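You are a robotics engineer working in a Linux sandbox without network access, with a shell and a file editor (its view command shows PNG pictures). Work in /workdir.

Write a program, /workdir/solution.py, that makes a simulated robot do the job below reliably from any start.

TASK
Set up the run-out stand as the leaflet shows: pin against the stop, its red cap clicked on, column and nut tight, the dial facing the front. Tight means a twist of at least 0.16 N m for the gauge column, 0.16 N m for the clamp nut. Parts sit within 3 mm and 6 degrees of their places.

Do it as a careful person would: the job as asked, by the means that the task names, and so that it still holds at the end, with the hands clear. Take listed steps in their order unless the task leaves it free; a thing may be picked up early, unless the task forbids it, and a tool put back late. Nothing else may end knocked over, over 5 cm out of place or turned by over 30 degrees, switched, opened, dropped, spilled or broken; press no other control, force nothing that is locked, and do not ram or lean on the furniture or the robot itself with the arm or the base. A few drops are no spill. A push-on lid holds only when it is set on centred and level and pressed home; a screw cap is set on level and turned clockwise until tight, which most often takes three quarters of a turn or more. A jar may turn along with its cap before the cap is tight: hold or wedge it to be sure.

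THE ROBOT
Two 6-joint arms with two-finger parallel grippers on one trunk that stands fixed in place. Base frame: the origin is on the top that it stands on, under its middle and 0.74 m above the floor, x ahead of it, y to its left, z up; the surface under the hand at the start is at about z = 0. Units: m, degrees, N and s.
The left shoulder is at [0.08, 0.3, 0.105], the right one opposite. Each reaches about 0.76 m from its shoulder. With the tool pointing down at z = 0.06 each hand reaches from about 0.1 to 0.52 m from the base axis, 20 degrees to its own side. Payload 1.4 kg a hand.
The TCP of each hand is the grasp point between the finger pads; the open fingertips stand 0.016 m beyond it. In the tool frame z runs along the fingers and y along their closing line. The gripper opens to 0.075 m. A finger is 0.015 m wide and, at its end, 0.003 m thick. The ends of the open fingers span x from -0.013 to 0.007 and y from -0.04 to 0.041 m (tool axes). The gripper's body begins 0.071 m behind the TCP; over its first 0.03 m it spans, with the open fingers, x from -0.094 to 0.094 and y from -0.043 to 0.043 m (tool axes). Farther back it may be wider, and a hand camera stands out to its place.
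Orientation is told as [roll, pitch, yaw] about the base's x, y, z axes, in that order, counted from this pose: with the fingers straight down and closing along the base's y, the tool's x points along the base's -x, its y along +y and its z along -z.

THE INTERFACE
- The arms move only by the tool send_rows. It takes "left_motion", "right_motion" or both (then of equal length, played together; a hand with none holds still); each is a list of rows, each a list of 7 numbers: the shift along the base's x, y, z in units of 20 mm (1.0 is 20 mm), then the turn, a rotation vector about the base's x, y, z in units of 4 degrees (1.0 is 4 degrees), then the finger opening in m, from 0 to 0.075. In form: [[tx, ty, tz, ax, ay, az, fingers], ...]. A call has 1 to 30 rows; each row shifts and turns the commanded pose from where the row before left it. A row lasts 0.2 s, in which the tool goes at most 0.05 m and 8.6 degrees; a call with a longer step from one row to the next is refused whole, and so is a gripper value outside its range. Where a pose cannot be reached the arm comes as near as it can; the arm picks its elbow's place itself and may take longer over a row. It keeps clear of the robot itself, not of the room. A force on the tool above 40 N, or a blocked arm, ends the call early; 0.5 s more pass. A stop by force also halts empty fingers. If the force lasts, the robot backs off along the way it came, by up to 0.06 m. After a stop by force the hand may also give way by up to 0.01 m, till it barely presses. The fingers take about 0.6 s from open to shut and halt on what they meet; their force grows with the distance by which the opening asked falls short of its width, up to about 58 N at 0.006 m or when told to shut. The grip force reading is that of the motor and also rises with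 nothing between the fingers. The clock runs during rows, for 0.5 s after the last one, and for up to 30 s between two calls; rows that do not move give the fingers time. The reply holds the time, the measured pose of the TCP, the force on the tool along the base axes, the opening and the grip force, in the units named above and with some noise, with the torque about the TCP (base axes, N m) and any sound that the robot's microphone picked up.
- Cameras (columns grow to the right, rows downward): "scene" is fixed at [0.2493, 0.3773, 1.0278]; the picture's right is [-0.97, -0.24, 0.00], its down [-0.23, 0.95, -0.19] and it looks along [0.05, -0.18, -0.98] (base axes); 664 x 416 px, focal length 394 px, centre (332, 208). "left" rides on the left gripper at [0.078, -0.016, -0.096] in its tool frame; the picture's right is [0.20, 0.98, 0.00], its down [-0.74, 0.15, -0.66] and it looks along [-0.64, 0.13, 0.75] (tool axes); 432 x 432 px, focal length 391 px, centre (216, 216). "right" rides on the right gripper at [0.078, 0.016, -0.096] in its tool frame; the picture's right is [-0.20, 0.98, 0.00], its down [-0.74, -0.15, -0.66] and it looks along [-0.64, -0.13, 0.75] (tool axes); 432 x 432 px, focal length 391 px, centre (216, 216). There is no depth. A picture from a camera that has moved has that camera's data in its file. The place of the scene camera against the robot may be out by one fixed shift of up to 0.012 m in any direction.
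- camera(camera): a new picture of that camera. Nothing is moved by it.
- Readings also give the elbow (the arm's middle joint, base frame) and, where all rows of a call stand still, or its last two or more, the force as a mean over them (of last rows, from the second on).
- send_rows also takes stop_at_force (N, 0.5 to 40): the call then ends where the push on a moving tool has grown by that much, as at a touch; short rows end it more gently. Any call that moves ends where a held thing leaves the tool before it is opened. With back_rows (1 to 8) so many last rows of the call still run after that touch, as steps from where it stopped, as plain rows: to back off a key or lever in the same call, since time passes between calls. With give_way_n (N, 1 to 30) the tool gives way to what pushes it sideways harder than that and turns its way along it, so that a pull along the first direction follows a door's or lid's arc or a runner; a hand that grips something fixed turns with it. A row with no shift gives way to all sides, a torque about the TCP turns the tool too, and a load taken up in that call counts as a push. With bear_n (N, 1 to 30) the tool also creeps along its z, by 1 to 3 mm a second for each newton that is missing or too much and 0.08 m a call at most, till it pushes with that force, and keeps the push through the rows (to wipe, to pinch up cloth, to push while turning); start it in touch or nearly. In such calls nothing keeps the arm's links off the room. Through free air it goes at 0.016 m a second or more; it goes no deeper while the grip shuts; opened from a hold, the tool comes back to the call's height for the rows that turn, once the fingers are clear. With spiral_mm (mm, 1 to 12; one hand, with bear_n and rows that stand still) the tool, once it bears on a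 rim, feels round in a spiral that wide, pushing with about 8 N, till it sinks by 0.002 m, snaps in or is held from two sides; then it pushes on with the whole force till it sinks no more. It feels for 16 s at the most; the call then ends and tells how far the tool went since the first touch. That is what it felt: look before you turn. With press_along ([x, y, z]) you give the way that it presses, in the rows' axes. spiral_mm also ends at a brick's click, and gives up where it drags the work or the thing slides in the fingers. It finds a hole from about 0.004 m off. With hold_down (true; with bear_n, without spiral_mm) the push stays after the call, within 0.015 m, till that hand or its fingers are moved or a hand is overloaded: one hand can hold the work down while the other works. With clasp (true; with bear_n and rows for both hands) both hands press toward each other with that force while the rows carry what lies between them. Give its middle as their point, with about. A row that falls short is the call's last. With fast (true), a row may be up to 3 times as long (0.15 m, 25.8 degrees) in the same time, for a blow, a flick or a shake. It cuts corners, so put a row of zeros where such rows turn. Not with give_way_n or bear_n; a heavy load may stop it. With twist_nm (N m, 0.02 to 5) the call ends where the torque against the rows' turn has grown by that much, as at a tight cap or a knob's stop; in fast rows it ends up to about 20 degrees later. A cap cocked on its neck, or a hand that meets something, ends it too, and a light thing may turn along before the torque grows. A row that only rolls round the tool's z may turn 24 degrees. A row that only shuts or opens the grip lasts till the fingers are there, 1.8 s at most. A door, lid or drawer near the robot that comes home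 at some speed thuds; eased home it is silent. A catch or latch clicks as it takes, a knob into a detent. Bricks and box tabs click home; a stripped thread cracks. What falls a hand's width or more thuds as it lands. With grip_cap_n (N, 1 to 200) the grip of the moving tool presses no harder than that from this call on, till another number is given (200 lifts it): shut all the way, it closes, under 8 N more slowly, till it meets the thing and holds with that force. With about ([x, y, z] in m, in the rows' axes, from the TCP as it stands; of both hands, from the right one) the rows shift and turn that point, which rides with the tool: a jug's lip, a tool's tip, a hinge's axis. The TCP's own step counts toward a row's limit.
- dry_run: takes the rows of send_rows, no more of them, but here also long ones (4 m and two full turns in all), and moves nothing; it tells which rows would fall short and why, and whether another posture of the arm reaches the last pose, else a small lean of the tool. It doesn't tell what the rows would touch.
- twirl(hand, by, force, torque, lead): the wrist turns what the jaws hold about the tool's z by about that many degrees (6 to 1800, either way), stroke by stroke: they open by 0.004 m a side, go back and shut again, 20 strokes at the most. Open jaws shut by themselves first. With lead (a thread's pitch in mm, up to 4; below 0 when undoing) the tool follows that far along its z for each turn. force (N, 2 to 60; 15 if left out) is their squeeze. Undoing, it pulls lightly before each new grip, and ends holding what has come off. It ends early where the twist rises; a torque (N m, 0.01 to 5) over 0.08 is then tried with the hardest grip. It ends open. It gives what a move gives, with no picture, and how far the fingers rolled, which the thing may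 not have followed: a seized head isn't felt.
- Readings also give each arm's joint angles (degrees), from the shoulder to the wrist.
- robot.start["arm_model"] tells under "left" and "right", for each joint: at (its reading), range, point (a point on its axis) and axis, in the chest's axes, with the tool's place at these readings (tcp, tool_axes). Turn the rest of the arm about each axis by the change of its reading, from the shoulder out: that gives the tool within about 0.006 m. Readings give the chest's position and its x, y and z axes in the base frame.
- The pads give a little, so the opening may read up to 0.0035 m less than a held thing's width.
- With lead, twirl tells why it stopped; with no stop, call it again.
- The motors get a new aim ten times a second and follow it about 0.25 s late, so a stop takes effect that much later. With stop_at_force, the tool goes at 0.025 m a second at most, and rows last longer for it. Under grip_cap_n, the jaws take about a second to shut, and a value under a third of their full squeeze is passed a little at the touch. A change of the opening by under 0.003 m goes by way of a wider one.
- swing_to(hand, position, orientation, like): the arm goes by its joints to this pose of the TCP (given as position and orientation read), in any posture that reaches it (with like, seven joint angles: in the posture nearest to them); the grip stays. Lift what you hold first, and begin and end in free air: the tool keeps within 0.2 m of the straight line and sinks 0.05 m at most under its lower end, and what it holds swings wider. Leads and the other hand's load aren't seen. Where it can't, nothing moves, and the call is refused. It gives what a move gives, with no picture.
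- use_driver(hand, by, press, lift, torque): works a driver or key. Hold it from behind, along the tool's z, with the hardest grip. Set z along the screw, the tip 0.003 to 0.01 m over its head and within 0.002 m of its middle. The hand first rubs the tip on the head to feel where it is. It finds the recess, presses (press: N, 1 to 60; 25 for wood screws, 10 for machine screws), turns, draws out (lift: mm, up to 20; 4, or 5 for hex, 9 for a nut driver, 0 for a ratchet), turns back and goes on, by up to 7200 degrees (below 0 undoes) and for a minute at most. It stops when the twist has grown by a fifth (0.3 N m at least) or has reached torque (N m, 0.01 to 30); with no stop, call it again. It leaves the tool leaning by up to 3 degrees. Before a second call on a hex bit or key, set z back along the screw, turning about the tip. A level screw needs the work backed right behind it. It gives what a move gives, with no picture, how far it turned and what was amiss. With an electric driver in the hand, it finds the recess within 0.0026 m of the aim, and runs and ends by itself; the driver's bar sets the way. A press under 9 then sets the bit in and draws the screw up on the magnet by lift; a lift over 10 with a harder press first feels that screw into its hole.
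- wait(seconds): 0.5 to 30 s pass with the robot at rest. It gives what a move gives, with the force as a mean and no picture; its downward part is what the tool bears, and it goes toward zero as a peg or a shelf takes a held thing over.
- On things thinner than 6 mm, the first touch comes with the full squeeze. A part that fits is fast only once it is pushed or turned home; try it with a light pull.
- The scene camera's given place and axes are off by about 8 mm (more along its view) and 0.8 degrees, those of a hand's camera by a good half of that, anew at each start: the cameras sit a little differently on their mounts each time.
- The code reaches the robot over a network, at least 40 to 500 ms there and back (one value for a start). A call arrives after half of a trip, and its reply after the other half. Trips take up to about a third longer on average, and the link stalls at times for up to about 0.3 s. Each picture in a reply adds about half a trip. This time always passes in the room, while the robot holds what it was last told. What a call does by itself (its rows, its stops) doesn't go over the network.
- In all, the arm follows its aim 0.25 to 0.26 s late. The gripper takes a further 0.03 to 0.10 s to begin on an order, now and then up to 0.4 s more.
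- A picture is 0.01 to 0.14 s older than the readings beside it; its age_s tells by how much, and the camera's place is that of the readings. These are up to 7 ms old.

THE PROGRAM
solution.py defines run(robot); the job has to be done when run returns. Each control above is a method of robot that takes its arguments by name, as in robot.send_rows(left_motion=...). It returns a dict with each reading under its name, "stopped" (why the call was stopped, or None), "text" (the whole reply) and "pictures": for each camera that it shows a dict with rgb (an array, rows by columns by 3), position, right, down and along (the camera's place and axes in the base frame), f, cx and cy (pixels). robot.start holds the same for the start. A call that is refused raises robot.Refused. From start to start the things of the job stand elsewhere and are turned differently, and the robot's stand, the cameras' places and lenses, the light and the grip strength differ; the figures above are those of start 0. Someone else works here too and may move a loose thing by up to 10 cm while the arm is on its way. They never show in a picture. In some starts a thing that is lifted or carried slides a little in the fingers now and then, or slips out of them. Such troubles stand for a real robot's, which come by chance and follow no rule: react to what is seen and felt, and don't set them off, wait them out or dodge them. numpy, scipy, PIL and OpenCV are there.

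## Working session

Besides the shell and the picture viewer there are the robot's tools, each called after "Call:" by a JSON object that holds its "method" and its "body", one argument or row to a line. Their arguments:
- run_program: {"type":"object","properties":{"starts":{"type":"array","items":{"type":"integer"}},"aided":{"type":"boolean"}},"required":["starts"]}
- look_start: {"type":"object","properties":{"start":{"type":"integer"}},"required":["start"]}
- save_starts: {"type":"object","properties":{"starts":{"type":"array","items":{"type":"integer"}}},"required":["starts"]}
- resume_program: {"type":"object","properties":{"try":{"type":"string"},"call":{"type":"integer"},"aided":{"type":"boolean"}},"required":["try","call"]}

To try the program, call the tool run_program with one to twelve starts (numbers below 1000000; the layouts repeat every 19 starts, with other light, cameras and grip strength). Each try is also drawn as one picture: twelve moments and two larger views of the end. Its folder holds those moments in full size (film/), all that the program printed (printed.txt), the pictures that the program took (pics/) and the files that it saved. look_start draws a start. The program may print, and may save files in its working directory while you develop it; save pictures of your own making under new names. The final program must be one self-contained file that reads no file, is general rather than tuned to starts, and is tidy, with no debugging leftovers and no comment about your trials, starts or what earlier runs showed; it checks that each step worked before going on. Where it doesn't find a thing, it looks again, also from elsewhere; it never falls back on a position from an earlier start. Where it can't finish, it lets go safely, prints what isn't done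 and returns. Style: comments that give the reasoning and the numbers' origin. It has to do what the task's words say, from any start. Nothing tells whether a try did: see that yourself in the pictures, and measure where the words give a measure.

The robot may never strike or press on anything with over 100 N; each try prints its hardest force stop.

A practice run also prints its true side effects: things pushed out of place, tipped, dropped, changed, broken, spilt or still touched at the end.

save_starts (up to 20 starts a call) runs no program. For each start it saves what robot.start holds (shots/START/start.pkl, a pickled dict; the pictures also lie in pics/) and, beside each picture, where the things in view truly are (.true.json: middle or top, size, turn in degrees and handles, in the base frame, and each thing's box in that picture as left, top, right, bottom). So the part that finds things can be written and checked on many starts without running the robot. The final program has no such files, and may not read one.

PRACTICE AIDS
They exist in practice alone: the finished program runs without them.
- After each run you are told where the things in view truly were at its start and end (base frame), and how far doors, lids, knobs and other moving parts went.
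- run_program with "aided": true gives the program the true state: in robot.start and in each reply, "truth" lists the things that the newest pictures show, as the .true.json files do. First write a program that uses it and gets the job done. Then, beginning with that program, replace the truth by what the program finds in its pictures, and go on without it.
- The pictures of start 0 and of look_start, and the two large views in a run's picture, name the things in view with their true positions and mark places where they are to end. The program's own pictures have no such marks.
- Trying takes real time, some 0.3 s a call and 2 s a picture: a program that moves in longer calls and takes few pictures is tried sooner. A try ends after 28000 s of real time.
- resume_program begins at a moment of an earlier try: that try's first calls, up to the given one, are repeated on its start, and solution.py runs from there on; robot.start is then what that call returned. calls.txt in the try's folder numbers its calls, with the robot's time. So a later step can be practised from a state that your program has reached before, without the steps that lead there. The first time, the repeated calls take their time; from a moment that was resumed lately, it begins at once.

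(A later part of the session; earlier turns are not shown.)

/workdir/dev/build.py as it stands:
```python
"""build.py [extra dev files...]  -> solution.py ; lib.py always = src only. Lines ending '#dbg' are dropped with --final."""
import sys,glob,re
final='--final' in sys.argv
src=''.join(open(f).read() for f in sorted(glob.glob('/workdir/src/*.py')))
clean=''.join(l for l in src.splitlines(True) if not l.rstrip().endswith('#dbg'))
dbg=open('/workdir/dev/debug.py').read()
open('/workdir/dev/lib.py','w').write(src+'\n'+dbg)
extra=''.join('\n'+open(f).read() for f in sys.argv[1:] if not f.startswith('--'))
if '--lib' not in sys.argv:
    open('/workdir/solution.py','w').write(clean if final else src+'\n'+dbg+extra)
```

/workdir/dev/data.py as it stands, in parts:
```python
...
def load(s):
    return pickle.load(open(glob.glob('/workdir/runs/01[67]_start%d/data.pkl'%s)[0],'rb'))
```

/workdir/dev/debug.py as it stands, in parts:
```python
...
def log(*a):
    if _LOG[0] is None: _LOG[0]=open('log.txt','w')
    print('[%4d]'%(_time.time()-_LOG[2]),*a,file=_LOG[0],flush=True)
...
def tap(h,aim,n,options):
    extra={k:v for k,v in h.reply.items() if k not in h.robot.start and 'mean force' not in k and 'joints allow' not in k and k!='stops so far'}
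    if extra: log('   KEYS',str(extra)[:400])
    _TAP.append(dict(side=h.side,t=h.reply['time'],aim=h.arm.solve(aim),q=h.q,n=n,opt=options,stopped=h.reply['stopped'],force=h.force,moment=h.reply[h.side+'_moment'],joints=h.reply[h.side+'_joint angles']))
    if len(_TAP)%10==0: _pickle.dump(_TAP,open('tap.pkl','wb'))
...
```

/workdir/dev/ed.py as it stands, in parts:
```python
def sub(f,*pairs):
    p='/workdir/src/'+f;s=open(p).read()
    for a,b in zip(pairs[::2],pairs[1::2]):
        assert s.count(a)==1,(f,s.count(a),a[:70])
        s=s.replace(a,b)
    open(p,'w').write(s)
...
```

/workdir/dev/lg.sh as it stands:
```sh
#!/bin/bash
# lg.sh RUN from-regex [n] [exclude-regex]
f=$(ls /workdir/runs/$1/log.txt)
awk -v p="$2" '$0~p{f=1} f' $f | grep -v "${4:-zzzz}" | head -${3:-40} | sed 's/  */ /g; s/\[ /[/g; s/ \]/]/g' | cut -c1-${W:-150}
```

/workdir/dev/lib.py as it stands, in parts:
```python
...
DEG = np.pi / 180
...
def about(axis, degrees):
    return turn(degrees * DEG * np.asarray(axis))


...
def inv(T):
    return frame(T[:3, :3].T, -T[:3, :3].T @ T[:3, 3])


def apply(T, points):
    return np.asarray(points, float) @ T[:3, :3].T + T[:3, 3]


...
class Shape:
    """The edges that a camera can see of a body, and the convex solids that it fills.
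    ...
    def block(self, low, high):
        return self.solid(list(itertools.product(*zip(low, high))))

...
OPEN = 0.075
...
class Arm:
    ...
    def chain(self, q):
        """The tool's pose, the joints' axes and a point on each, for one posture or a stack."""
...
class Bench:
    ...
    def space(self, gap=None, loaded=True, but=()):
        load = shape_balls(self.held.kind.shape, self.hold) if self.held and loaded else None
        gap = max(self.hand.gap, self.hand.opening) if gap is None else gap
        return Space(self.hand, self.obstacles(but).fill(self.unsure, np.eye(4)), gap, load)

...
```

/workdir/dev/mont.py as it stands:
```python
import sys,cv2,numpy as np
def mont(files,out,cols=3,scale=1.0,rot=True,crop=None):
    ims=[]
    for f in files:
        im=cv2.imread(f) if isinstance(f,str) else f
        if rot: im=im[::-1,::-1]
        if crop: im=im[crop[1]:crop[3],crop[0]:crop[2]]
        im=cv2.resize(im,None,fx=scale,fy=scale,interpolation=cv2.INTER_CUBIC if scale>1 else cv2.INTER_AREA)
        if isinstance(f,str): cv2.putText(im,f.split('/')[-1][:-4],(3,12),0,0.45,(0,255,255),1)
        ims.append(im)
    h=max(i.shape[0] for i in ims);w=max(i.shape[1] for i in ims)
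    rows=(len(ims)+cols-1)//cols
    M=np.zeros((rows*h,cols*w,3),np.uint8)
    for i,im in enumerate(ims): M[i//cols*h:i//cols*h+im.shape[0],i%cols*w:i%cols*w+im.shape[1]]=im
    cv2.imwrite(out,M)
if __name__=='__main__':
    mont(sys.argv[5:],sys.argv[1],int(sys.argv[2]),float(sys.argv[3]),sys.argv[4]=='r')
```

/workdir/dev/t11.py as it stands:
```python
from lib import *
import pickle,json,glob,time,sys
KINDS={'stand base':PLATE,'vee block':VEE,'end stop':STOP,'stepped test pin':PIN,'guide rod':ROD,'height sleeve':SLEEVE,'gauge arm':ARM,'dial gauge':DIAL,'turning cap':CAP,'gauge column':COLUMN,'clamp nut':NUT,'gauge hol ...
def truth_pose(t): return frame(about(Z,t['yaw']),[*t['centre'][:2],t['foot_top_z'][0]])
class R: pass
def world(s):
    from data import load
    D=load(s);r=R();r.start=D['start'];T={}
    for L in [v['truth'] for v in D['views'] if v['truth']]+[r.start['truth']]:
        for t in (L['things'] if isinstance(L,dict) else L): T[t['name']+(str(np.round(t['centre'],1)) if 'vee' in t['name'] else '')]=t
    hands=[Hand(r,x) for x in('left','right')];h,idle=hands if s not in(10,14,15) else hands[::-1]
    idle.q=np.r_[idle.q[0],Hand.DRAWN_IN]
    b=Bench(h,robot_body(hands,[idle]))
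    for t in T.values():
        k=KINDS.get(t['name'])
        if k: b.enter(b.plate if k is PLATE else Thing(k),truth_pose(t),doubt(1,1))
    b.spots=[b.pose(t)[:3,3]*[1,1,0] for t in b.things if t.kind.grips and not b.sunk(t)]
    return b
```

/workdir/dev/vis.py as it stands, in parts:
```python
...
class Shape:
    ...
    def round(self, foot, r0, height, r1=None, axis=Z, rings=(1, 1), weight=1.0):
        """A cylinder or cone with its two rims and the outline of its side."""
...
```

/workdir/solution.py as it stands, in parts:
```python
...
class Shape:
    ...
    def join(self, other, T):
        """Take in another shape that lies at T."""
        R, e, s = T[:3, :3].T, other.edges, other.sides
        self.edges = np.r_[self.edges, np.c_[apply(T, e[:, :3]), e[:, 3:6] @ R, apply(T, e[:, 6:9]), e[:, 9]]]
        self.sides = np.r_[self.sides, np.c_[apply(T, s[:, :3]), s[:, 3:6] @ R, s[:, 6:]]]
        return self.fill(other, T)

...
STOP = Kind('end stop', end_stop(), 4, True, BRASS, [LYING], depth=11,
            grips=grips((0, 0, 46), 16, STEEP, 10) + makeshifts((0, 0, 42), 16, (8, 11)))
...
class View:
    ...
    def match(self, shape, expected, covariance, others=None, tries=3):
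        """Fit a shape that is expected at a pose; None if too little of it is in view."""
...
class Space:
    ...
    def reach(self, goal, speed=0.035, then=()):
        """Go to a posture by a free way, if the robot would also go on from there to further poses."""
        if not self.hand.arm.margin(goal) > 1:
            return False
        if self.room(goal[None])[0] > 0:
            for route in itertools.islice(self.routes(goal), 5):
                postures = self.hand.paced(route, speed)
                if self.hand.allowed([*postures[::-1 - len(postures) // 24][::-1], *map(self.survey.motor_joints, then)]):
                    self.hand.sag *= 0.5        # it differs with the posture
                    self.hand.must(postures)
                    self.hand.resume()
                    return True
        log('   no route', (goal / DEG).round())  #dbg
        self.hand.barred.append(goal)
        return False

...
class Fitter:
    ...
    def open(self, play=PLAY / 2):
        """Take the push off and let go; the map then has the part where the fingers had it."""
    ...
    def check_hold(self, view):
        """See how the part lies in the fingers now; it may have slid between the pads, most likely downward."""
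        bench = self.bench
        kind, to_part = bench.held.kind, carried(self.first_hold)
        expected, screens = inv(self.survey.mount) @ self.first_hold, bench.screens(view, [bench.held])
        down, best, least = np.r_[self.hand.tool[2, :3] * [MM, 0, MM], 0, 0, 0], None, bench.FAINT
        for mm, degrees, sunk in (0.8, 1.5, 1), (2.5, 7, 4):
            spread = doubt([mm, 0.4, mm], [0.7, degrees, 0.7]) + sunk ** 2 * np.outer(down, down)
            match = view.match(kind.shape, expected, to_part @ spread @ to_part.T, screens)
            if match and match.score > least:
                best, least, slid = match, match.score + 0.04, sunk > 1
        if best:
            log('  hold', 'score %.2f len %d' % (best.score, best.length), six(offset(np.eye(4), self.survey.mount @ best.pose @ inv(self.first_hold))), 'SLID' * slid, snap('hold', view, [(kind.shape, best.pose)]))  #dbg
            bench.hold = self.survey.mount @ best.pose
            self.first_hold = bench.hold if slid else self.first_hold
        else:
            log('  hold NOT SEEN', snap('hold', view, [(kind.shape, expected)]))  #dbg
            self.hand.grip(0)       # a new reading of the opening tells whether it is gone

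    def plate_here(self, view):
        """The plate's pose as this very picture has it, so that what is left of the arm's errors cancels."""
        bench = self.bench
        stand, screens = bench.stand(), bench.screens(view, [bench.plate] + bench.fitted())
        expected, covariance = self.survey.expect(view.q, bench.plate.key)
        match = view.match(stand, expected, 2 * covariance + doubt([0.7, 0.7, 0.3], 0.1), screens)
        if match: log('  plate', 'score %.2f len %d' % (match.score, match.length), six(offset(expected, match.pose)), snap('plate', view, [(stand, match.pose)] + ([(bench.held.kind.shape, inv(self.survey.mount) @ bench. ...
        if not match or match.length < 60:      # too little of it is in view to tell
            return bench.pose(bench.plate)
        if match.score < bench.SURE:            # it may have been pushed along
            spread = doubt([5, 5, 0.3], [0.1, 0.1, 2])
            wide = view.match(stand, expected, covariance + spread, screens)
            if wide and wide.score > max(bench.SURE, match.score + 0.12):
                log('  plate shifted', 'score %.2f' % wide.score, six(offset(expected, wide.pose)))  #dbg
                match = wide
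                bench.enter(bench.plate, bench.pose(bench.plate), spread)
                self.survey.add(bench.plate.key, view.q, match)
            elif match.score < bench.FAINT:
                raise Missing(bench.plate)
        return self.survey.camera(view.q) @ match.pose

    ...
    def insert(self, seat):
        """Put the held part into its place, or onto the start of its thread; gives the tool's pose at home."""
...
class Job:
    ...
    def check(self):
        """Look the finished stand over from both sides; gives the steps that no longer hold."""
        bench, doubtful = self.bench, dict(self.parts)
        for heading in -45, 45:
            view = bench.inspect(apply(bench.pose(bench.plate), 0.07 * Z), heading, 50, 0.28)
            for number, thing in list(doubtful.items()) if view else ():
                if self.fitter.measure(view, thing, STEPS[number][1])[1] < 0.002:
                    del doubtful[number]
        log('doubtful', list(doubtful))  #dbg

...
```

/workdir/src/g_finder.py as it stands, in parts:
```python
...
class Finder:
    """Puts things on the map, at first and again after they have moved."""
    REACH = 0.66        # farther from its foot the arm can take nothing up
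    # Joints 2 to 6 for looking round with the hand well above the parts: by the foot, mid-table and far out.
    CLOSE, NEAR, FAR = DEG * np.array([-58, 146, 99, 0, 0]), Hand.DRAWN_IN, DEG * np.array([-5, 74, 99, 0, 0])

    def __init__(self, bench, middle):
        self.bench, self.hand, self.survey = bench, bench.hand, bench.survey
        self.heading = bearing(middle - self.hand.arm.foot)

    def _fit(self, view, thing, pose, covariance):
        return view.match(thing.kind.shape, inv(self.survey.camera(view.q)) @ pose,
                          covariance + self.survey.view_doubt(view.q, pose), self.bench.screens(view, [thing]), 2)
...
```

```bash
cd /workdir; python dev/build.py --lib >/dev/null; cat > dev/t14.py <<'E'
from t11 import *
import lib
lib.log=lambda *a:None
b=world(1);h=b.hand
b.things=[];b.unsure=Shape().block((-900,-900,0),(900,900,95))
sp=b.space(OPEN)
res=[]
for j2,j3,j4,j5,j6 in itertools.product(range(-40,31,10),range(60,141,10),(80,90,99),(-30,-15,0,15,30),range(-110,111,22)):
    res.append((j2,j3,j4,j5,j6))
Q=DEG*np.c_[np.zeros(len(res)),np.array(res)]
T=h.arm.chain(Q)[0];E=T@h.survey.mount
# points near foot
rs=np.arange(0.07,0.30,0.02)
out=[]
room=np.concatenate([sp.room(Q[i:i+500]) for i in range(0,len(Q),500)])
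room2=np.min([np.concatenate([sp.room(Q[i:i+500]+np.r_[a*DEG,0,0,0,0,0]) for i in range(0,len(Q),500)]) for a in (-70,70)],0)
ang=np.arange(-60,61,6)
P=np.array([h.arm.foot+r*about(Z,a)[:,0]+0.02*Z for r in rs for a in ang])
for q,e,t,ro,r2 in zip(res,E,T,room,room2):
    if min(ro,r2)<0.012: continue
    s=apply(inv(e),P);u=s[:,:2]/s[:,2:]*391
    vis=(s[:,2]>0.1)&(abs(u[:,0])<190)&(u[:,1]<100)&(u[:,1]>-190)
    v=vis.reshape(len(rs),-1).sum(1)
    out.append((np.minimum(v[1:7],6).sum(),q,v,round(min(ro,r2),3),t[:3,3].round(2),np.linalg.norm(s[vis],axis=1).mean() if vis.any() else 0))
out.sort(key=lambda o:-o[0])
print(rs)
for o in out[:12]: print(o)
for o in out:
    if o[1][3]==0 and o[1][4]==0: print('plain',o);break
E
cd dev; python t14.py
```

```text
[0.07 0.09 0.11 0.13 0.15 0.17 0.19 0.21 0.23 0.25 0.27 0.29]
(np.int64(36), (-40, 80, 99, 15, -110), array([ 5,  8, 10, 10, 11, 12, 12, 13, 13, 13, 14, 14]), np.float64(0.04), array([0.23, 0.22, 0.34]), np.float64(0.45927000555677644))
(np.int64(36), (-40, 90, 99, 0, -110), array([10, 12, 13, 14, 15, 15, 15, 16, 15, 13, 13, 12]), np.float64(0.04), array([0.24, 0.26, 0.27]), np.float64(0.40534259556991553))
(np.int64(36), (-40, 90, 99, 15, -110), array([13, 14, 14, 14, 14, 15, 15, 15, 15, 15, 15, 13]), np.float64(0.04), array([0.23, 0.22, 0.29]), np.float64(0.40908324097074106))
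(np.int64(36), (-40, 90, 99, 15, -88), array([ 0,  9, 12, 13, 14, 15, 14, 14, 14, 13, 12, 12]), np.float64(0.04), array([0.22, 0.21, 0.28]), np.float64(0.40480792286881934))
(np.int64(36), (-40, 90, 99, 30, -110), array([ 0,  6,  9, 10, 11, 11, 12, 12, 13, 13, 13, 13]), np.float64(0.04), array([0.22, 0.18, 0.31]), np.float64(0.4248077667356812))
(np.int64(36), (-40, 90, 99, 30, -88), array([ 2,  6,  8,  9, 11, 11, 11, 12, 12, 12, 13, 13]), np.float64(0.04), array([0.2 , 0.18, 0.3 ]), np.float64(0.4157602179655573))
(np.int64(36), (-40, 100, 90, 0, -110), array([ 6,  9, 10, 11, 12, 12, 13, 13, 13, 12, 11, 10]), np.float64(0.04), array([0.26, 0.26, 0.23]), np.float64(0.36578314478834123))
(np.int64(36), (-40, 100, 90, 15, -110), array([ 7,  9, 10, 11, 12, 12, 12, 12, 13, 14, 14, 12]), np.float64(0.04), array([0.25, 0.22, 0.25]), np.float64(0.36974912305330165))
(np.int64(36), (-40, 100, 99, -30, 110), array([ 8, 10, 11, 11, 11, 12, 12, 12, 12, 12, 12, 11]), np.float64(0.04), array([0.21, 0.42, 0.25]), np.float64(0.37171682268460227))
(np.int64(36), (-40, 100, 99, -15, -110), array([ 0,  8, 10, 11, 12, 11, 10,  9,  9,  8,  8,  7]), np.float64(0.04), array([0.23, 0.3 , 0.21]), np.float64(0.3440715980116899))
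(np.int64(36), (-40, 100, 99, -15, 110), array([13, 15, 16, 15, 16, 15, 15, 14, 12, 11, 11, 10]), np.float64(0.04), array([0.22, 0.38, 0.23]), np.float64(0.35965695390094266))
(np.int64(36), (-40, 100, 99, 0, -110), array([16, 16, 17, 17, 17, 17, 15, 14, 13, 12, 11, 11]), np.float64(0.04), array([0.23, 0.26, 0.21]), np.float64(0.35452278645290525))
plain (np.int64(30), (-10, 100, 99, 0, 0), array([ 0,  0,  7, 12, 13, 12, 12, 11, 11, 11,  9,  9]), np.float64(0.023), array([0.21, 0.3 , 0.13]), np.float64(0.26038432618313023))
```

```bash
cd /workdir; python dev/mont.py tmp/m.png 3 0.8 3 start0/pics/000_left.png start0/pics/000_right.png start0/pics/000_scene.png; sed -n 1,60p src/d_view.py
```

```text
# ---------------------------------------------------------------- pictures

# pose: in the camera's frame; score: the share of the visible edge that was found;
# length: the weight of that visible edge; H, b: the normal equations of a further nudge.
Match = namedtuple('Match', 'pose score length H b')


def sample(image, pixels):
    return cv2.remap(image, pixels.astype(np.float32), None, cv2.INTER_LINEAR)


def agreement(field, pixels, normals, weights):
    """How well a field of edge directions fits an outline, for each row of places of its points."""
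    doubled = np.c_[normals[:, 0] ** 2 - normals[:, 1] ** 2, 2 * normals[:, 0] * normals[:, 1]]
    return sample(field, pixels).reshape(len(pixels), -1) @ (doubled * weights[:, None]).ravel() / weights.sum()


class View:
    """One picture; that of a hand camera comes with the joint readings and the opening."""
    RAIL_ROW = 380      # below this row the gripper's own rail fills a hand camera's picture
    FAINT = 0.04        # an edge of this contrast per pixel counts half

    def __init__(self, picture, q=None, gap=None):
        self.picture, self.q, self.gap, self.rgb = picture, q, gap, picture['rgb']
        self.f, self.centre = float(picture['f']), np.array([picture['cx'], picture['cy']], np.float32) - 0.5
        self.size = np.array([self.rgb.shape[1], self.rgb.shape[0] if q is None else self.RAIL_ROW])
        self.tone = cv2.GaussianBlur(self.rgb.astype(np.float32), (0, 0), 0.7)
        self.hand, self.blind = Shape(), np.zeros(self.rgb.shape[:2], np.uint8)
        # Edge directions as doubled angles, so that light-to-dark and dark-to-light agree.
        gx, gy = (self._contrast(cv2.Sobel(self.tone, -1, *d) / 8) for d in ((1, 0), (0, 1)))
        xx, yy, xy = (gx * gx).sum(2), (gy * gy).sum(2), (gx * gy).sum(2)
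        faint = (self.FAINT * (self.tone.mean(2) + 25)) ** 2
        self.field = (np.dstack([xx - yy, 2 * xy]) / (xx + yy + faint)[..., None]).astype(np.float32)
        self.field[self.size[1]:], self.blind[self.size[1]:] = 0, 1

    @staticmethod
    def _contrast(change):
        """Brightness and colour changes side by side; colour counts double, as shadows have none."""
        grey = change.mean(-1, keepdims=True)
        return np.concatenate([grey, (change - grey) * (2 / 3 ** 0.5)], -1)

    def pixels(self, points):
        return self.f * points[..., :2] / points[..., 2:] + self.centre

    def shows(self, point, radius=0.0):
        """Whether any of a ball lies within the picture's frame."""
        return point[2] > 0.02 and (abs(self.pixels(point) - self.size / 2) < self.size / 2 + self.f * radius / point[2]).all()

    def rays(self, pixels):
        return np.concatenate([(pixels - self.centre) / self.f, np.ones(pixels.shape[:-1] + (1,))], -1)

    def cover(self, shape, pose):
        """A mask of the pixels that a shape's solids fill."""
        mask = np.zeros(self.rgb.shape[:2], np.uint8)
        for corners in shape.corners:
            points = apply(pose, corners)
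            near, far = points[points[:, 2] < 0.02], points[points[:, 2] >= 0.02]
            if len(far):        # what reaches behind the camera is cut off just before it
                share = (0.02 - near[:, None, 2:]) / (far[:, 2:] - near[:, None, 2:])
```

```bash
cd /workdir; cat >> dev/t14.py <<'E'
for q in [(-35,100,99,0,-110),(-35,100,99,0,-100),(-35,100,99,-10,110),(-40,100,99,0,-100),(-25,101,99,0,0),(-5,74,99,0,0)]:
    Q=DEG*np.r_[0,q];e=h.arm.chain(Q)[0]@h.survey.mount
    print(q,sp.room(Q[None]),(e[:3,3]-h.arm.foot).round(2))
    ang=np.arange(-120,121,3)
    for r in (0.1,0.14,0.2,0.3):
        P=np.array([h.arm.foot+r*about(Z,a)[:,0]+0.02*Z for a in ang]);s=apply(inv(e),P);u=s[:,:2]/s[:,2:]*391
        vis=(s[:,2]>0.1)&(abs(u[:,0])<200)&(u[:,1]<100)&(u[:,1]>-200)
        print('   ',r,ang[vis][[0,-1]] if vis.any() else None,np.linalg.norm(s[vis],axis=1).mean().round(2) if vis.any() else 0)
E
cd dev; python t14.py | tail -30
```

```text
(-35, 100, 99, 0, -110) [0.04] [ 0.19 -0.11  0.31]
    0.1 [-39  93] 0.35
    0.14 [-39  75] 0.34
    0.2 [-24  66] 0.34
    0.3 [ 0 60] 0.39
(-35, 100, 99, 0, -100) [0.04] [ 0.17 -0.12  0.3 ]
    0.1 [-36 111] 0.35
    0.14 [-39  84] 0.34
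    0.2 [-18  69] 0.35
    0.3 [-3 57] 0.39
(-35, 100, 99, -10, 110) [0.04] [0.16 0.13 0.32]
    0.1 [-78  39] 0.35
    0.14 [-57  48] 0.34
    0.2 [-45  36] 0.34
    0.3 [-36  18] 0.38
(-40, 100, 99, 0, -100) [0.04] [ 0.16 -0.12  0.31]
    0.1 [-33 105] 0.35
    0.14 [-39  81] 0.34
    0.2 [-18  69] 0.36
    0.3 [-3 60] 0.41
(-25, 101, 99, 0, 0) [0.02] [ 0.04 -0.02  0.25]
    0.1 None 0
    0.14 [-18  42] 0.25
    0.2 [-33  42] 0.28
    0.3 [-24  36] 0.35
(-5, 74, 99, 0, 0) [0.04] [ 0.14 -0.02  0.29]
    0.1 None 0
    0.14 None 0
    0.2 None 0
    0.3 [-12  27] 0.32
```

```bash
cd /workdir; cat dev/ed.py; python - <<'E'
import sys; sys.path.insert(0,'dev')
from ed import *
sub('g_finder',"DEG * np.array([-58, 146, 99, 0, 0])","DEG * np.array([-35, 100, 99, -10, 110])")
E
grep -n "CLOSE, NEAR" src/g_finder.py
cat > dev/sm.py <<'E'
import sys,re,glob
# compact summary: sm.py 020
for d in sorted(glob.glob('/workdir/runs/%s*'%sys.argv[1]),key=lambda s:int(s.split('start')[-1])):
    try: L=open(d+'/log.txt').read().splitlines()
    except Exception: print(d,'no log');continue
    out=[]
    for l in L:
        l=re.sub(r'^\[ *\d+\] *','',l)
        if l.startswith('STEP'):
            m=re.match(r'STEP (\d+) (\w+ \w+) (.*)t=(\d+)',l)
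            out.append(('\n   !%s '%m[3].strip()[:70] if m[3].strip() else '| %s@%s'%(m[2].split()[-1] if 'gauge' not in m[2].split()[-1] else 'dial',m[4])))
        elif l.startswith('insert'):
            m=re.search(r'(\d) short (\S+) (\w+)',l);out.append('i%s%s'%(m[2],'S' if m[3]=='True' else ''))
        elif l.startswith('seat'):
            m=re.search(r'score (\S+) .*off (\S+)',l);out.append('s%s/%s'%(m[2],m[1][1:]))
        elif 'SLID' in l: out.append('SLID')
        elif 'NOT SEEN' in l: out.append('HOLD?')
        elif l.startswith('via'): out.append('via')
        elif l.startswith('no route'): out.append('nr')
        elif l.startswith('plate shifted'): out.append('PSH')
        elif l.startswith('STOP') and 'torque' not in l and not l.startswith('STOP  ['): out.append('STOP('+l[5:25]+')')
        elif l.startswith(('doubtful','END')): out.append(l)
    print(d.split('/')[-1],' '.join(out))
E
python dev/build.py dev/debug.py; head -c 300 solution.py; cat dev/build.py | head -30
```

```text
def sub(f,*pairs):
    p='/workdir/src/'+f;s=open(p).read()
    for a,b in zip(pairs[::2],pairs[1::2]):
        assert s.count(a)==1,(f,s.count(a),a[:70])
        s=s.replace(a,b)
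    open(p,'w').write(s)
def cut(f,start,end,new):
    p='/workdir/src/'+f;s=open(p).read()
    assert s.count(start)==1,(f,s.count(start),start)
    i=s.index(start);j=s.index(end,i+1) if end else len(s)
    open(p,'w').write(s[:i]+new+s[j:])
119:    CLOSE, NEAR, FAR = DEG * np.array([-58, 146, 99, 0, 0]), Hand.DRAWN_IN, DEG * np.array([-5, 74, 99, 0, 0])
import functools
import itertools
from collections import namedtuple

import cv2
import numpy as np
from scipy.spatial import ConvexHull
from scipy.spatial.transform import Rotation

MM = 0.001
DEG = np.pi / 180
X, Y, Z = np.eye(3)
DOWN = np.diag([-1.0, 1.0, -1.0])       # the tool's axes at orienta"""build.py [extra dev files...]  -> solution.py ; lib.py always = src only. Lines ending '#dbg' are dropped with --final."""
import sys,glob,re
final='--final' in sys.argv
src=''.join(open(f).read() for f in sorted(glob.glob('/workdir/src/*.py')))
clean=''.join(l for l in src.splitlines(True) if not l.rstrip().endswith('#dbg'))
dbg=open('/workdir/dev/debug.py').read()
open('/workdir/dev/lib.py','w').write(src+'\n'+dbg)
extra=''.join('\n'+open(f).read() for f in sys.argv[1:] if not f.startswith('--'))
if '--lib' not in sys.argv:
    open('/workdir/solution.py','w').write(clean if final else src+'\n'+dbg+extra)Traceback (most recent call last):
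  File "<stdin>", line 3, in <module>
  File "/workdir/dev/ed.py", line 2, in sub
    p='/workdir/src/'+f;s=open(p).read()
                          ~~~~^^^
FileNotFoundError: [Errno 2] No such file or directory: '/workdir/src/g_finder'
```

```bash
cd /workdir; sed -i "s#p='/workdir/src/'+f;#p='/workdir/src/'+f+('' if f.endswith('.py') else '.py');#" dev/ed.py; python - <<'E'
import sys; sys.path.insert(0,'dev')
from ed import *
sub('g_finder',"DEG * np.array([-58, 146, 99, 0, 0])","DEG * np.array([-35, 100, 99, -10, 110])")
E
python dev/build.py; python -c "import solution"
```

```text
(no output)
```

Call:
{"method": "run_program", "body": {
  "starts": [1,9,14,5],
  "aided": true
}}

```text
start 1: the program ran to its end; ended at 980 s after 678 calls; force stops 1, the hardest at 55 N; side effects: ro guide on the floor; picture: runs/020_start1/film.png
truly, at the start (base frame, m): stand base middle [0.304, 0.226, 0.016], turned -132.0 degrees; vee block middle [0.438, 0.302, 0.02], turned -143.0 degrees; vee block middle [0.29, 0.451, 0.02], turned -84.0 degrees; end stop middle [0.417, 0.392, 0.031], turned -128.0 degrees; stepped test pin middle [0.523, 0.309, 0.083], turned -135.0 degrees; guide rod middle [0.561, 0.347, 0.065], turned -135.0 degrees; height sleeve middle [0.241, -0.025, 0.025], turned -153.0 degrees; gauge arm middle [0.031, 0.122, 0.008], turned 100.0 degrees; dial gauge middle [0.611, 0.396, 0.061], turned -123.0 degrees; turning cap middle [0.116, 0.044, 0.009], turned -108.0 degrees; gauge column middle [0.311, 0.04, 0.045], turned -113.0 degrees; clamp nut middle [0.164, 0.109, 0.01], turned -122.0 degrees; marker pen middle [0.262, -0.346, 0.009], turned -165.0 degrees; leaflet middle [0.509, -0.039, 0.133], turned -130.0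 degrees
truly, at the end (base frame, m): stand base middle [0.304, 0.226, 0.016], turned -132.0 degrees; vee block middle [0.31, 0.282, 0.043], turned -132.0 degrees; vee block middle [0.249, 0.215, 0.043], turned -133.0 degrees; end stop middle [0.336, 0.311, 0.042], turned -132.0 degrees; stepped test pin middle [0.28, 0.25, 0.059], turned -43.0 degrees; height sleeve middle [0.337, 0.196, 0.065], turned -118.0 degrees; gauge arm middle [0.031, 0.122, 0.008], turned 100.0 degrees; dial gauge middle [0.611, 0.396, 0.061], turned -123.0 degrees; turning cap middle [0.232, 0.197, 0.059], turned -42.0 degrees; gauge column middle [0.337, 0.196, 0.068], turned -35.0 degrees; marker pen middle [0.262, -0.346, 0.009], turned -165.0 degrees; worn wheel middle [-0.12, -0.474, 0.007], turned -135.0 degrees; leaflet middle [0.509, -0.039, 0.133], turned -130.0 degrees; gauge holder middle [0.567, 0.352, 0.023], turned -135.0 degrees
vee block: the part has slipped out of the fingers
vee block: the part has slipped out of the fingers
guide rod: the part has slipped out of the fingers
guide rod: the guide rod is not where it was
guide rod: the guide rod is not where it was
guide rod: the guide rod is not where it was
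guide rod: the arm cannot get at the guide rod
guide rod: the arm cannot get at the guide rod
guide rod: the arm cannot get at the guide rod
guide rod: the arm cannot get at the guide rod
guide rod: the arm cannot get at the guide rod
guide rod: the arm cannot get at the guide rod
gave up on the guide rod
Not fitted: guide rod, gauge arm, clamp nut, dial gauge

start 9: the program ran to its end; ended at 1282 s after 886 calls; force stops 0; side effects: none; picture: runs/020_start9/film.png
truly, at the start (base frame, m): stand base middle [0.3, 0.216, 0.016], turned -126.0 degrees; vee block middle [0.23, 0.381, 0.02], turned -141.0 degrees; vee block middle [0.388, 0.418, 0.02], turned -69.0 degrees; end stop middle [0.426, 0.537, 0.031], turned -125.0 degrees; stepped test pin middle [0.492, 0.25, 0.083], turned -132.0 degrees; guide rod middle [0.528, 0.29, 0.065], turned -132.0 degrees; height sleeve middle [0.193, -0.042, 0.025], turned -126.0 degrees; gauge arm middle [0.084, 0.164, 0.008], turned 143.0 degrees; dial gauge middle [0.575, 0.342, 0.061], turned -120.0 degrees; turning cap middle [0.166, 0.017, 0.009], turned -125.0 degrees; gauge column middle [0.243, 0.037, 0.045], turned -155.0 degrees; clamp nut middle [0.149, 0.091, 0.01], turned -144.0 degrees; marker pen middle [0.262, -0.346, 0.009], turned -165.0 degrees; leaflet middle [0.497, 0.012, 0.133], turned -127.0 degrees
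truly, at the end (base frame, m): stand base middle [0.3, 0.216, 0.016], turned -126.0 degrees; vee block middle [0.3, 0.272, 0.043], turned -126.0 degrees; vee block middle [0.247, 0.2, 0.043], turned -126.0 degrees; end stop middle [0.324, 0.304, 0.042], turned 54.0 degrees; stepped test pin middle [0.274, 0.237, 0.059], turned 144.0 degrees; guide rod middle [0.307, 0.21, 0.058], turned -169.0 degrees; height sleeve middle [0.336, 0.19, 0.065], turned -91.0 degrees; gauge arm middle [0.305, 0.211, 0.097], turned -125.0 degrees; dial gauge middle [0.271, 0.233, 0.12], turned -125.0 degrees; turning cap middle [0.232, 0.18, 0.059], turned 144.0 degrees; gauge column middle [0.336, 0.19, 0.068], turned -69.0 degrees; clamp nut middle [0.336, 0.19, 0.116], turned -142.0 degrees; marker pen middle [0.262, -0.346, 0.009], turned -165.0 degrees; leaflet middle [0.497, 0.012, 0.133], turned -127.0 degrees; worn wheel middle [-0.12, -0.474, 0.007], turned -135.0 degrees; gauge holder middle [0.528, 0.293, 0.023], turned -131.0 degrees
end stop: the part has slipped out of the fingers
end stop: the end stop is not where it was
gauge arm: the arm cannot get at the gauge arm
The stand is set up.

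start 14: the program ran to its end; ended at 1265 s after 844 calls; force stops 0; side effects: none; picture: runs/020_start14/film.png
truly, at the start (base frame, m): stand base middle [0.358, -0.204, 0.016], turned -34.0 degrees; vee block middle [0.26, -0.072, 0.02], turned -40.0 degrees; vee block middle [0.168, -0.08, 0.02], turned 75.0 degrees; end stop middle [0.03, -0.104, 0.031], turned -36.0 degrees; stepped test pin middle [0.228, 0.005, 0.083], turned -51.0 degrees; guide rod middle [0.194, 0.047, 0.065], turned -51.0 degrees; height sleeve middle [0.579, -0.399, 0.025], turned -70.0 degrees; gauge arm middle [0.352, -0.438, 0.008], turned -138.0 degrees; dial gauge middle [0.15, 0.102, 0.061], turned -39.0 degrees; turning cap middle [0.411, -0.392, 0.009], turned -64.0 degrees; gauge column middle [0.537, -0.259, 0.045], turned -60.0 degrees; clamp nut middle [0.467, -0.351, 0.01], turned -52.0 degrees; gauge holder middle [0.189, 0.053, 0.023], turned -51.0 degrees; leaflet middle [0.632, -0.048, 0.133], turned -59.0 degrees
truly, at the end (base frame, m): stand base middle [0.358, -0.203, 0.016], turned -34.0 degrees; vee block middle [0.302, -0.206, 0.043], turned -34.0 degrees; vee block middle [0.377, -0.257, 0.043], turned -34.0 degrees; end stop middle [0.268, -0.184, 0.042], turned -124.0 degrees; stepped test pin middle [0.337, -0.23, 0.059], turned -124.0 degrees; guide rod middle [0.194, 0.047, 0.065], turned -51.0 degrees; height sleeve middle [0.383, -0.167, 0.065], turned -28.0 degrees; gauge arm middle [0.352, -0.438, 0.008], turned -138.0 degrees; dial gauge middle [0.15, 0.102, 0.061], turned -39.0 degrees; turning cap middle [0.396, -0.27, 0.059], turned -123.0 degrees; gauge column middle [0.383, -0.167, 0.068], turned 11.0 degrees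; clamp nut middle [0.467, -0.351, 0.01], turned -52.0 degrees; gauge holder middle [0.189, 0.053, 0.023], turned -51.0 degrees
vee block: the part has slipped out of the fingers
guide rod: the guide rod is not where it was
guide rod: the guide rod is not where it was
guide rod: the guide rod is not where it was
guide rod: the guide rod is not where it was
guide rod: the guide rod is not where it was
guide rod: the guide rod is not where it was
guide rod: the guide rod is not where it was
guide rod: the guide rod is not where it was
guide rod: the guide rod is not where it was
guide rod: the guide rod is not where it was
gave up on the guide rod
Not fitted: guide rod, gauge arm, clamp nut, dial gauge

start 5: the program ran to its end; ended at 1219 s after 758 calls; force stops 0; side effects: none; picture: runs/020_start5/film.png
truly, at the start (base frame, m): stand base middle [0.29, 0.202, 0.016], turned -147.0 degrees; vee block middle [0.287, 0.384, 0.02], turned -120.0 degrees; vee block middle [0.462, 0.384, 0.02], turned -15.0 degrees; end stop middle [0.528, 0.363, 0.031], turned -129.0 degrees; stepped test pin middle [0.522, 0.225, 0.083], turned -144.0 degrees; guide rod middle [0.566, 0.257, 0.065], turned -144.0 degrees; height sleeve middle [0.312, -0.07, 0.025], turned -104.0 degrees; gauge arm middle [0.09, 0.109, 0.008], turned 121.0 degrees; dial gauge middle [0.622, 0.298, 0.061], turned -132.0 degrees; turning cap middle [0.171, -0.033, 0.009], turned -168.0 degrees; gauge column middle [0.287, -0.019, 0.045], turned -143.0 degrees; clamp nut middle [0.191, 0.064, 0.01], turned -167.0 degrees; marker pen middle [0.262, -0.346, 0.009], turned -165.0 degrees; gauge holder middle [0.572, 0.262, 0.023], turned -144.0 degrees; leaflet middle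 [0.58, 0.002, 0.133], turned -137.0 degrees
truly, at the end (base frame, m): stand base middle [0.29, 0.202, 0.016], turned -147.0 degrees; vee block middle [0.31, 0.255, 0.043], turned -147.0 degrees; vee block middle [0.234, 0.205, 0.043], turned 33.0 degrees; end stop middle [0.343, 0.277, 0.042], turned -147.0 degrees; stepped test pin middle [0.274, 0.231, 0.059], turned 123.0 degrees; guide rod middle [0.295, 0.195, 0.058], turned -179.0 degrees; height sleeve middle [0.314, 0.165, 0.065], turned -159.0 degrees; gauge arm middle [0.294, 0.197, 0.097], turned -148.0 degrees; dial gauge middle [0.272, 0.231, 0.12], turned -148.0 degrees; turning cap middle [0.214, 0.192, 0.059], turned 123.0 degrees; gauge column middle [0.314, 0.165, 0.068], turned 12.0 degrees; clamp nut middle [0.314, 0.165, 0.116], turned -172.0 degrees; marker pen middle [0.262, -0.346, 0.009], turned -165.0 degrees; gauge holder middle [0.568, 0.261, 0.023], turned -142.0 degrees
height sleeve: the part has slipped out of the fingers
The stand is set up.
```

```bash
cd /workdir; python dev/sm.py 020; ls runs/020_start9 | grep -v '^d[0-9]\|state' ; tail -5 runs/020_start9/printed.txt
```

```text
020_start1 nr | block@189 SLID STOP(stopped in row 9 (le) 
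   !the part has slipped out of the fingers  SLID STOP(stopped in row 10 (l) 
   !the part has slipped out of the fingers  i-1.3 s1.1/.74 | block@347 SLID i-0.1 s0.5/.81 | stop@388 SLID SLID i-1.1 s0.8/.86 | pin@422 SLID i-0.7 s0.8/.79 | cap@472 SLID SLID i-5.4S s0.2/.87 | column@524 SLID i2.7 s0.5/.83 | sleeve@697 SLID i-1.7 s0.8/.87 | rod@744 SLID STOP(stopped in row 16 (l) 
   !the part has slipped out of the fingers  via STOP(stopped in row 1 (le) 
   !the guide rod is not where it was  
   !the guide rod is not where it was  via 
   !the guide rod is not where it was  via 
   !the arm cannot get at the guide rod  via 
   !the arm cannot get at the guide rod  via 
   !the arm cannot get at the guide rod  via 
   !the arm cannot get at the guide rod  via 
   !the arm cannot get at the guide rod  via END ['guide rod', 'gauge arm', 'clamp nut', 'dial gauge'] t=0
020_start5 | block@161 i-0.5 s0.4/.81 | block@207 i0.7 s0.5/.87 | stop@249 i10.0 i-0.4 s0.9/.93 | pin@307 SLID i-1.9 s0.5/.81 | cap@358 via SLID SLID i-4.0S s0.2/.86 | column@448 i3.5 s0.4/.84 | sleeve@670 SLID STOP(stopped in row 13 (l) 
   !the part has slipped out of the fingers  i-1.0 s0.2/.81 | rod@779 i-0.7 s2.3/.78 s0.6/.76 | arm@846 SLID i-0.6 s1.8/.83 | nut@894 i5.2 s0.8/.79 | dial@1138 i-1.5 s0.9/.83 s0.8/.82 s0.4/.81 s0.4/.83 s0.3/.88 s0.5/.86 s2.2/.86 s0.4/.81 s1.1/.92 s2.2/.89 s0.4/.78 s1.1/.75 s1.0/.88 doubtful [6] END [] t=0
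020_start9 nr | block@260 i-0.8 s0.8/.83 | block@299 i-0.8 s0.5/.84 | stop@334 STOP(stopped in row 14 (l) 
   !the part has slipped out of the fingers  
   !the end stop is not where it was  SLID i-0.5 s0.4/.83 | pin@434 i-1.3 s0.5/.80 | cap@480 via SLID i-5.3S s1.3/.87 | column@572 i3.8 s0.5/.74 | sleeve@778 i-1.9 s1.3/.90 | rod@832 i-0.7 s0.2/.83 | arm@879 nr nr nr nr nr nr nr nr 
   !the arm cannot get at the gauge arm  via SLID SLID i-2.2 s1.7/.84 | nut@968 i5.8 s0.2/.75 | dial@1199 SLID i-1.5 s3.2/.87 s3.4/.82 s1.7/.83 s0.8/.77 s0.9/.79 s0.5/.94 s0.5/.84 s0.8/.84 s3.0/.88 s0.3/.93 s0.6/.82 s2.0/.78 s1.0/.91 s2.7/.87 s0.5/.81 s3.0/.72 s1.4/.85 doubtful [8] END [] t=0
020_start14 nr | block@242 SLID i6.5 i-1.0 s0.4/.82 | block@298 STOP(stopped in row 12 (r) 
   !the part has slipped out of the fingers  i-1.2 s1.5/.73 | stop@461 SLID SLID SLID i-1.0 s0.9/.87 | pin@517 SLID i0.7 s0.9/.79 | cap@566 via SLID i-6.1S s1.1/.78 | column@664 SLID i7.7 s1.7/.74 | sleeve@850 i-1.2 s1.0/.90 | rod@910 
   !the guide rod is not where it was  
   !the guide rod is not where it was  
   !the guide rod is not where it was  
   !the guide rod is not where it was  
   !the guide rod is not where it was  
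   !the guide rod is not where it was  
   !the guide rod is not where it was  
   !the guide rod is not where it was  
   !the guide rod is not where it was  END ['guide rod', 'gauge arm', 'clamp nut', 'dial gauge'] t=0
calls.txt
film
film.png
log.txt
pics
printed.txt
solution.py
tap.pkl
end stop: the part has slipped out of the fingers
end stop: the end stop is not where it was
gauge arm: the arm cannot get at the gauge arm
The stand is set up.
```

View /workdir/runs/020_start9/film.png

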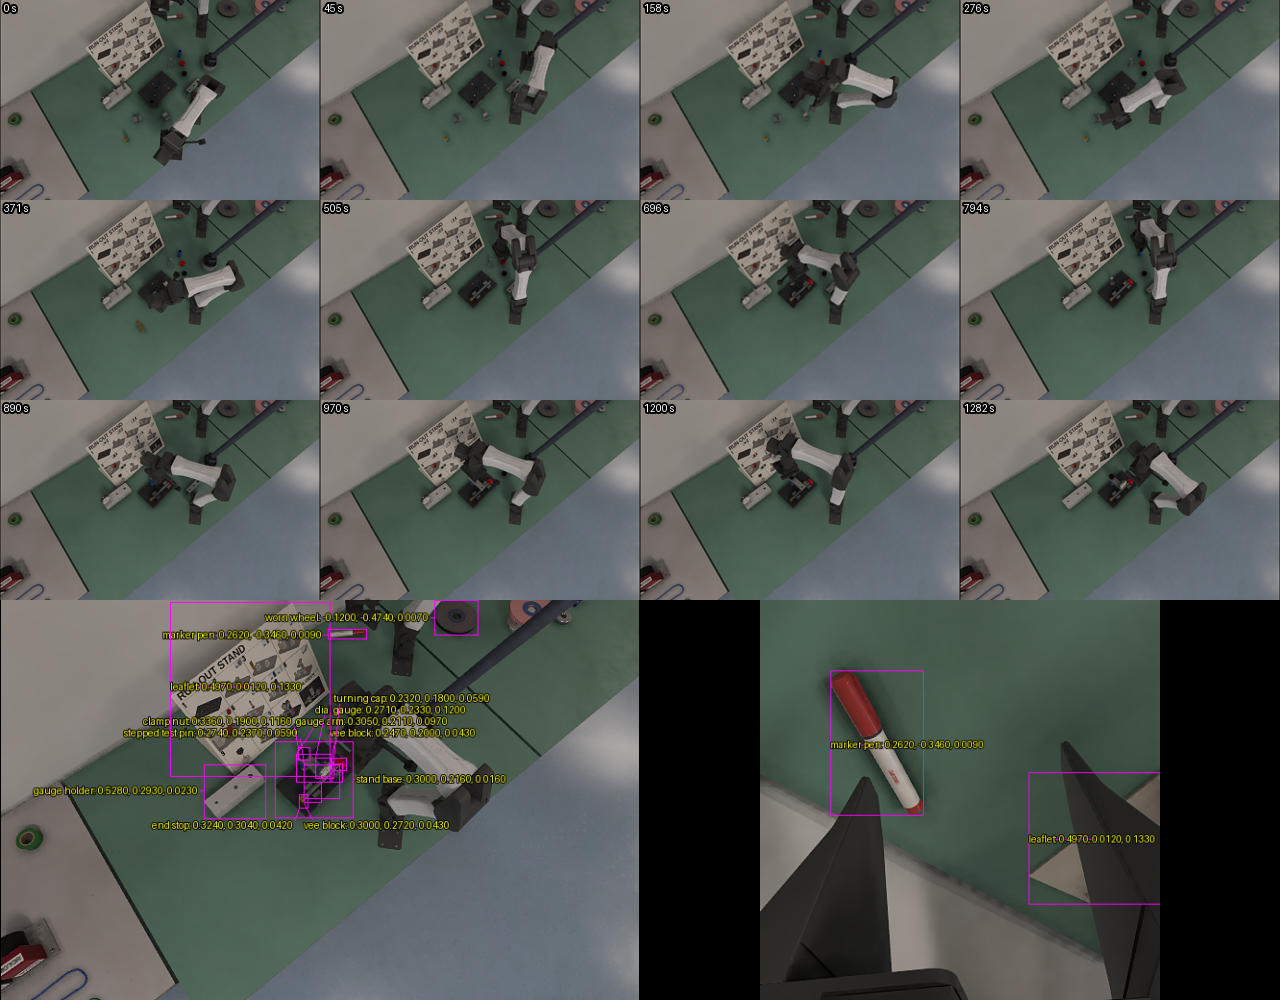

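```bash
cd /workdir; for s in 1 5 9 14; do echo "== $s"; grep -B5 "STOP stopped in row" runs/020_start$s/log.txt | grep -v "torque\|slide\|stroke" | grep -B4 "left the\|held" | sed 's/  */ /g; s/\[ /[/g; s/ \]/]/g' | cut -c1-190; done | head -70
```

```text
== 1
[198] pick vee block [0. 0. 26.] [180. 30. 180.] [-5. 4. 101. 49. -17. -43.]
[199] sight vee block score 0.72 len 189 [-0.91 0.61 -1.39 0.14 -0.37 0.23] 40
[202] gripped 0.0437 52.7 [0.32 -0.19 -0.3 0.14 0.13 0.09]
[204] hold score 0.74 len 158 [1.08 0.21 -1.4 -0.58 -0.38 -0.1] SLID 41
[208] KEYS {'stopped in row 9 (left hand)': 'the held thing left the tool; the commanded pose is now the measured one'}
[208] STOP stopped in row 9 (left hand): the held thing left the tool; the commanded pose is now the measured one [-0.6 -0.6 -0.3] 0.0003
--
[276] pick vee block [0. 0. 26.] [180. 30. 180.] [-5. 2. 103. 46. -17. -41.]
[277] sight vee block score 0.69 len 189 [-0.33 0.87 -0.17 0.3 -0. 0.07] 43
[281] gripped 0.044 53.2 [-0.06 -1.07 -0.02 0.09 0.03 -0.14]
[283] hold score 0.76 len 156 [0.43 0.16 -1.23 -0.29 0.25 -0.15] SLID 44
[286] KEYS {'stopped in row 10 (left hand)': 'the held thing left the tool; the commanded pose is now the measured one'}
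[286] STOP stopped in row 10 (left hand): the held thing left the tool; the commanded pose is now the measured one [-0.4 0.1 0.2] 0.0
--
[809] pick guide rod [0. 0. 70.] [180. 20. 180.] [6. 40. 33. 82. -1. -13.]
[810] sight guide rod score 0.76 len 61 [-1.19 0.68 0.95 0.05 0.18 -0.04] 107
[815] gripped 0.0087 52.9 [0.02 0.08 0.96 0.02 -0.33 -0.09]
[818] hold score 0.76 len 51 [0.51 0.12 -1.65 0.24 -1.01 -0.08] SLID 108
[823] KEYS {'heard': 'thud', 'stopped in row 16 (left hand)': 'the held thing left the tool; the commanded pose is now the measured one'}
[823] STOP stopped in row 16 (left hand): the held thing left the tool; the commanded pose is now the measured one [0.8 -0.3 -0.6] 0.0002
== 5
[735] pick height sleeve [0. 0. 36.] [180. 10. 180.] [-55. 40. 46. 85. 5. 20.]
[735] sight height sleeve score 0.87 len 142 [-3.13 -1.46 0.24 -0.44 0.55 -0.08] 98
[741] gripped 0.0228 56.2 [0.89 0.77 0.71 0.05 -0.14 0.1]
[743] hold score 0.87 len 96 [0.62 0.3 -1.8 0.4 0.86 -0.08] SLID 99
[748] KEYS {'heard': 'thud', 'stopped in row 13 (left hand)': 'the held thing left the tool; the commanded pose is now the measured one'}
[748] STOP stopped in row 13 (left hand): the held thing left the tool; the commanded pose is now the measured one [-0.1 1.1 -1.8] 0.0
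== 9
[343] pick end stop [0. 0. 46.] [180. 10. 180.] [33. 40. 44. 89. -2. -19.]
[344] sight end stop score 0.85 len 137 [1.27 1.3 0.49 0.5 -0.6 1.76] 58
[348] gripped 0.0153 53.8 [1.48 -0.68 2.67 0.08 -0.33 0.]
[350] hold score 0.75 len 77 [0.28 0.55 -0.56 0.13 -0.17 0.32] 59
[353] KEYS {'stopped in row 14 (left hand)': 'the held thing left the tool; the commanded pose is now the measured one'}
[353] STOP stopped in row 14 (left hand): the held thing left the tool; the commanded pose is now the measured one [-0.1 0.9 -1.] 0.0002
== 14
[343] pick vee block [0. 0. 26.] [180. 10. 180.] [65. -7. 108. 66. -4. -10.]
[344] sight vee block score 0.68 len 195 [-0.3 0.51 -0.04 0.25 0.04 -0.12] 55
[348] gripped 0.0438 55.1 [0.05 -0.47 0.24 -0.08 -0.04 -0.09]
[350] hold score 0.65 len 168 [-0.45 -0.27 -1.6 0.26 -0.01 0.24] 56
[355] KEYS {'stopped in row 12 (right hand)': 'the held thing left the tool; the commanded pose is now the measured one'}
[355] STOP stopped in row 12 (right hand): the held thing left the tool; the commanded pose is now the measured one [-0.5 0.8 0.1] 0.0001
```

```bash
cd /workdir; grep -n "" runs/020_start1/calls.txt | sed -n 1,3p | cut -c1-250; python - <<'E'
import pickle,numpy as np
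np.set_printoptions(precision=1,suppress=True,linewidth=200)
T=pickle.load(open('runs/020_start1/tap.pkl','rb'))
for i,t in enumerate(T):
    if t['stopped'] and 'held' in t['stopped']:
        for u in T[i-4:i+1]: print('%.1f'%u['t'],u['n'],np.degrees(u['aim']),np.degrees(u['q']),u['force'])
        print()
E
grep -c "left the tool" runs/01[3-9]*/log.txt | grep -v ":0"; dev/lg.sh 020_start1 'STEP 0' 22 KEYS
```

```text
1:1 4.0 s send_rows
2:2 6.7 s send_rows
3:3 6.8 s camera
200.5 1 [ -2.7  10.3 103.   38.7 -16.8 -40.2] [ -2.7   9.9 103.1  39.1 -17.  -40.3] [-2.2 -0.3 -1.1]
201.7 3 [ -2.7  10.3 104.3  37.  -17.1 -40.3] [ -2.8   9.9 104.2  37.5 -17.1 -40.3] [-0.3  0.9  0.8]
202.8 2 [ -2.7  10.3 104.3  37.  -17.1 -40.3] [ -2.8  10.2 103.9  37.7 -17.  -40.3] [-2.9  1.   1.4]
204.0 3 [ -2.7   8.9 101.9  41.2 -17.3 -40.6] [ -2.7   9.4 102.   41.3 -17.1 -40.4] [-0.1 -0.7 -3.9]
207.4 14 [-11.4 -17.8 117.6  59.2 -23.  -59.9] [ -2.7  -4.9  91.3  65.1 -16.9 -40.7] [-0.6 -0.6 -0.3]

270.6 1 [ -2.    8.8 104.7  36.9 -16.5 -37.9] [ -1.9   8.8 105.1  37.  -16.5 -38. ] [ 0.4  0.2 -1.1]
271.6 2 [ -2.    9.5 105.3  35.7 -16.8 -38.5] [ -1.9   9.2 105.5  36.2 -16.5 -38.1] [0.  0.2 0.8]
272.7 2 [ -2.    9.5 105.3  35.7 -16.8 -38.5] [ -2.    9.3 105.4  36.  -16.7 -38.2] [-3.  -0.7  2.7]
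273.9 3 [ -2.    8.  103.   39.9 -16.7 -38.4] [ -2.    8.3 103.7  39.7 -16.6 -38.3] [ 0.7  0.7 -4.5]
277.2 14 [-11.9 -17.7 117.6  59.4 -23.7 -60.4] [ -2.4  -8.6  93.1  65.7 -17.4 -39.8] [-0.4  0.1  0.2]

757.5 1 [  6.8  43.3  38.   75.4  -1.3 -13.3] [  6.7  43.6  37.5  75.6  -1.1 -13.3] [ 1.   1.3 -0.2]
758.5 2 [  6.7  43.1  39.3  73.5  -1.3 -13.1] [  6.8  43.5  38.3  74.7  -1.  -13.3] [ 1.8 -0.4  0.4]
759.6 2 [  6.7  43.1  39.3  73.5  -1.3 -13.1] [  6.9  43.4  38.8  74.4  -0.8 -13.3] [ 3.3 -0.4  3.5]
761.8 8 [  6.7  47.3  22.1  87.4  -1.6 -13.1] [  6.7  47.5  21.5  86.9  -1.1 -13.3] [-2.1 -0.5 -0.7]
766.5 24 [-16.  -12.1 105.1  65.7  10.9  21.3] [-10.7  -4.2  69.5  93.2   7.9  13.1] [ 0.8 -0.3 -0.6]

runs/013_start4/log.txt:2
runs/018_start1/log.txt:2
runs/018_start5/log.txt:2
[194] STEP 0 vee block t=189
[194] plan vee block direct 1.7 0
[198] pick vee block [0. 0. 26.] [180. 30. 180.] [-5. 4. 101. 49. -17. -43.]
[199] sight vee block score 0.72 len 189 [-0.91 0.61 -1.39 0.14 -0.37 0.23] 40
[202] gripped 0.0437 52.7 [0.32 -0.19 -0.3 0.14 0.13 0.09]
[204] hold score 0.74 len 158 [1.08 0.21 -1.4 -0.58 -0.38 -0.1] SLID 41
[208] STOP stopped in row 9 (left hand): the held thing left the tool; the commanded pose is now the measured one [-0.6 -0.6 -0.3] 0.0003
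[208] STEP 0 vee block the part has slipped out of the fingers t=207
[247] rank vee block 2 47 [0.61, 0.6, 0.6, 0.42] [416.7 317.4 -0.9] [-0.8 -0.9 36.8]
[271] rank vee block 1 27 [0.56, 0.55, 0.38, 0.32] [416.7 318.3 -1.5] [-0. -0.8 37.1]
[271] found vee block 42
[271] plan vee block direct 1.7 0
[276] pick vee block [0. 0. 26.] [180. 30. 180.] [-5. 2. 103. 46. -17. -41.]
[277] sight vee block score 0.69 len 189 [-0.33 0.87 -0.17 0.3 -0. 0.07] 43
[281] gripped 0.044 53.2 [-0.06 -1.07 -0.02 0.09 0.03 -0.14]
[283] hold score 0.76 len 156 [0.43 0.16 -1.23 -0.29 0.25 -0.15] SLID 44
[286] STOP stopped in row 10 (left hand): the held thing left the tool; the commanded pose is now the measured one [-0.4 0.1 0.2] 0.0
[286] STEP 0 vee block the part has slipped out of the fingers t=277
[316] rank vee block 2 46 [0.67, 0.66, 0.47, 0.4] [401.2 306.4 -0.4] [0. -0. 39.1]
[316] found vee block 45
[317] sight vee block score 0.72 len 203 [-1.77 -2.18 -1.05 -0.04 0.16 -0.13] 46
[317] plan vee block direct 1.2 0
```

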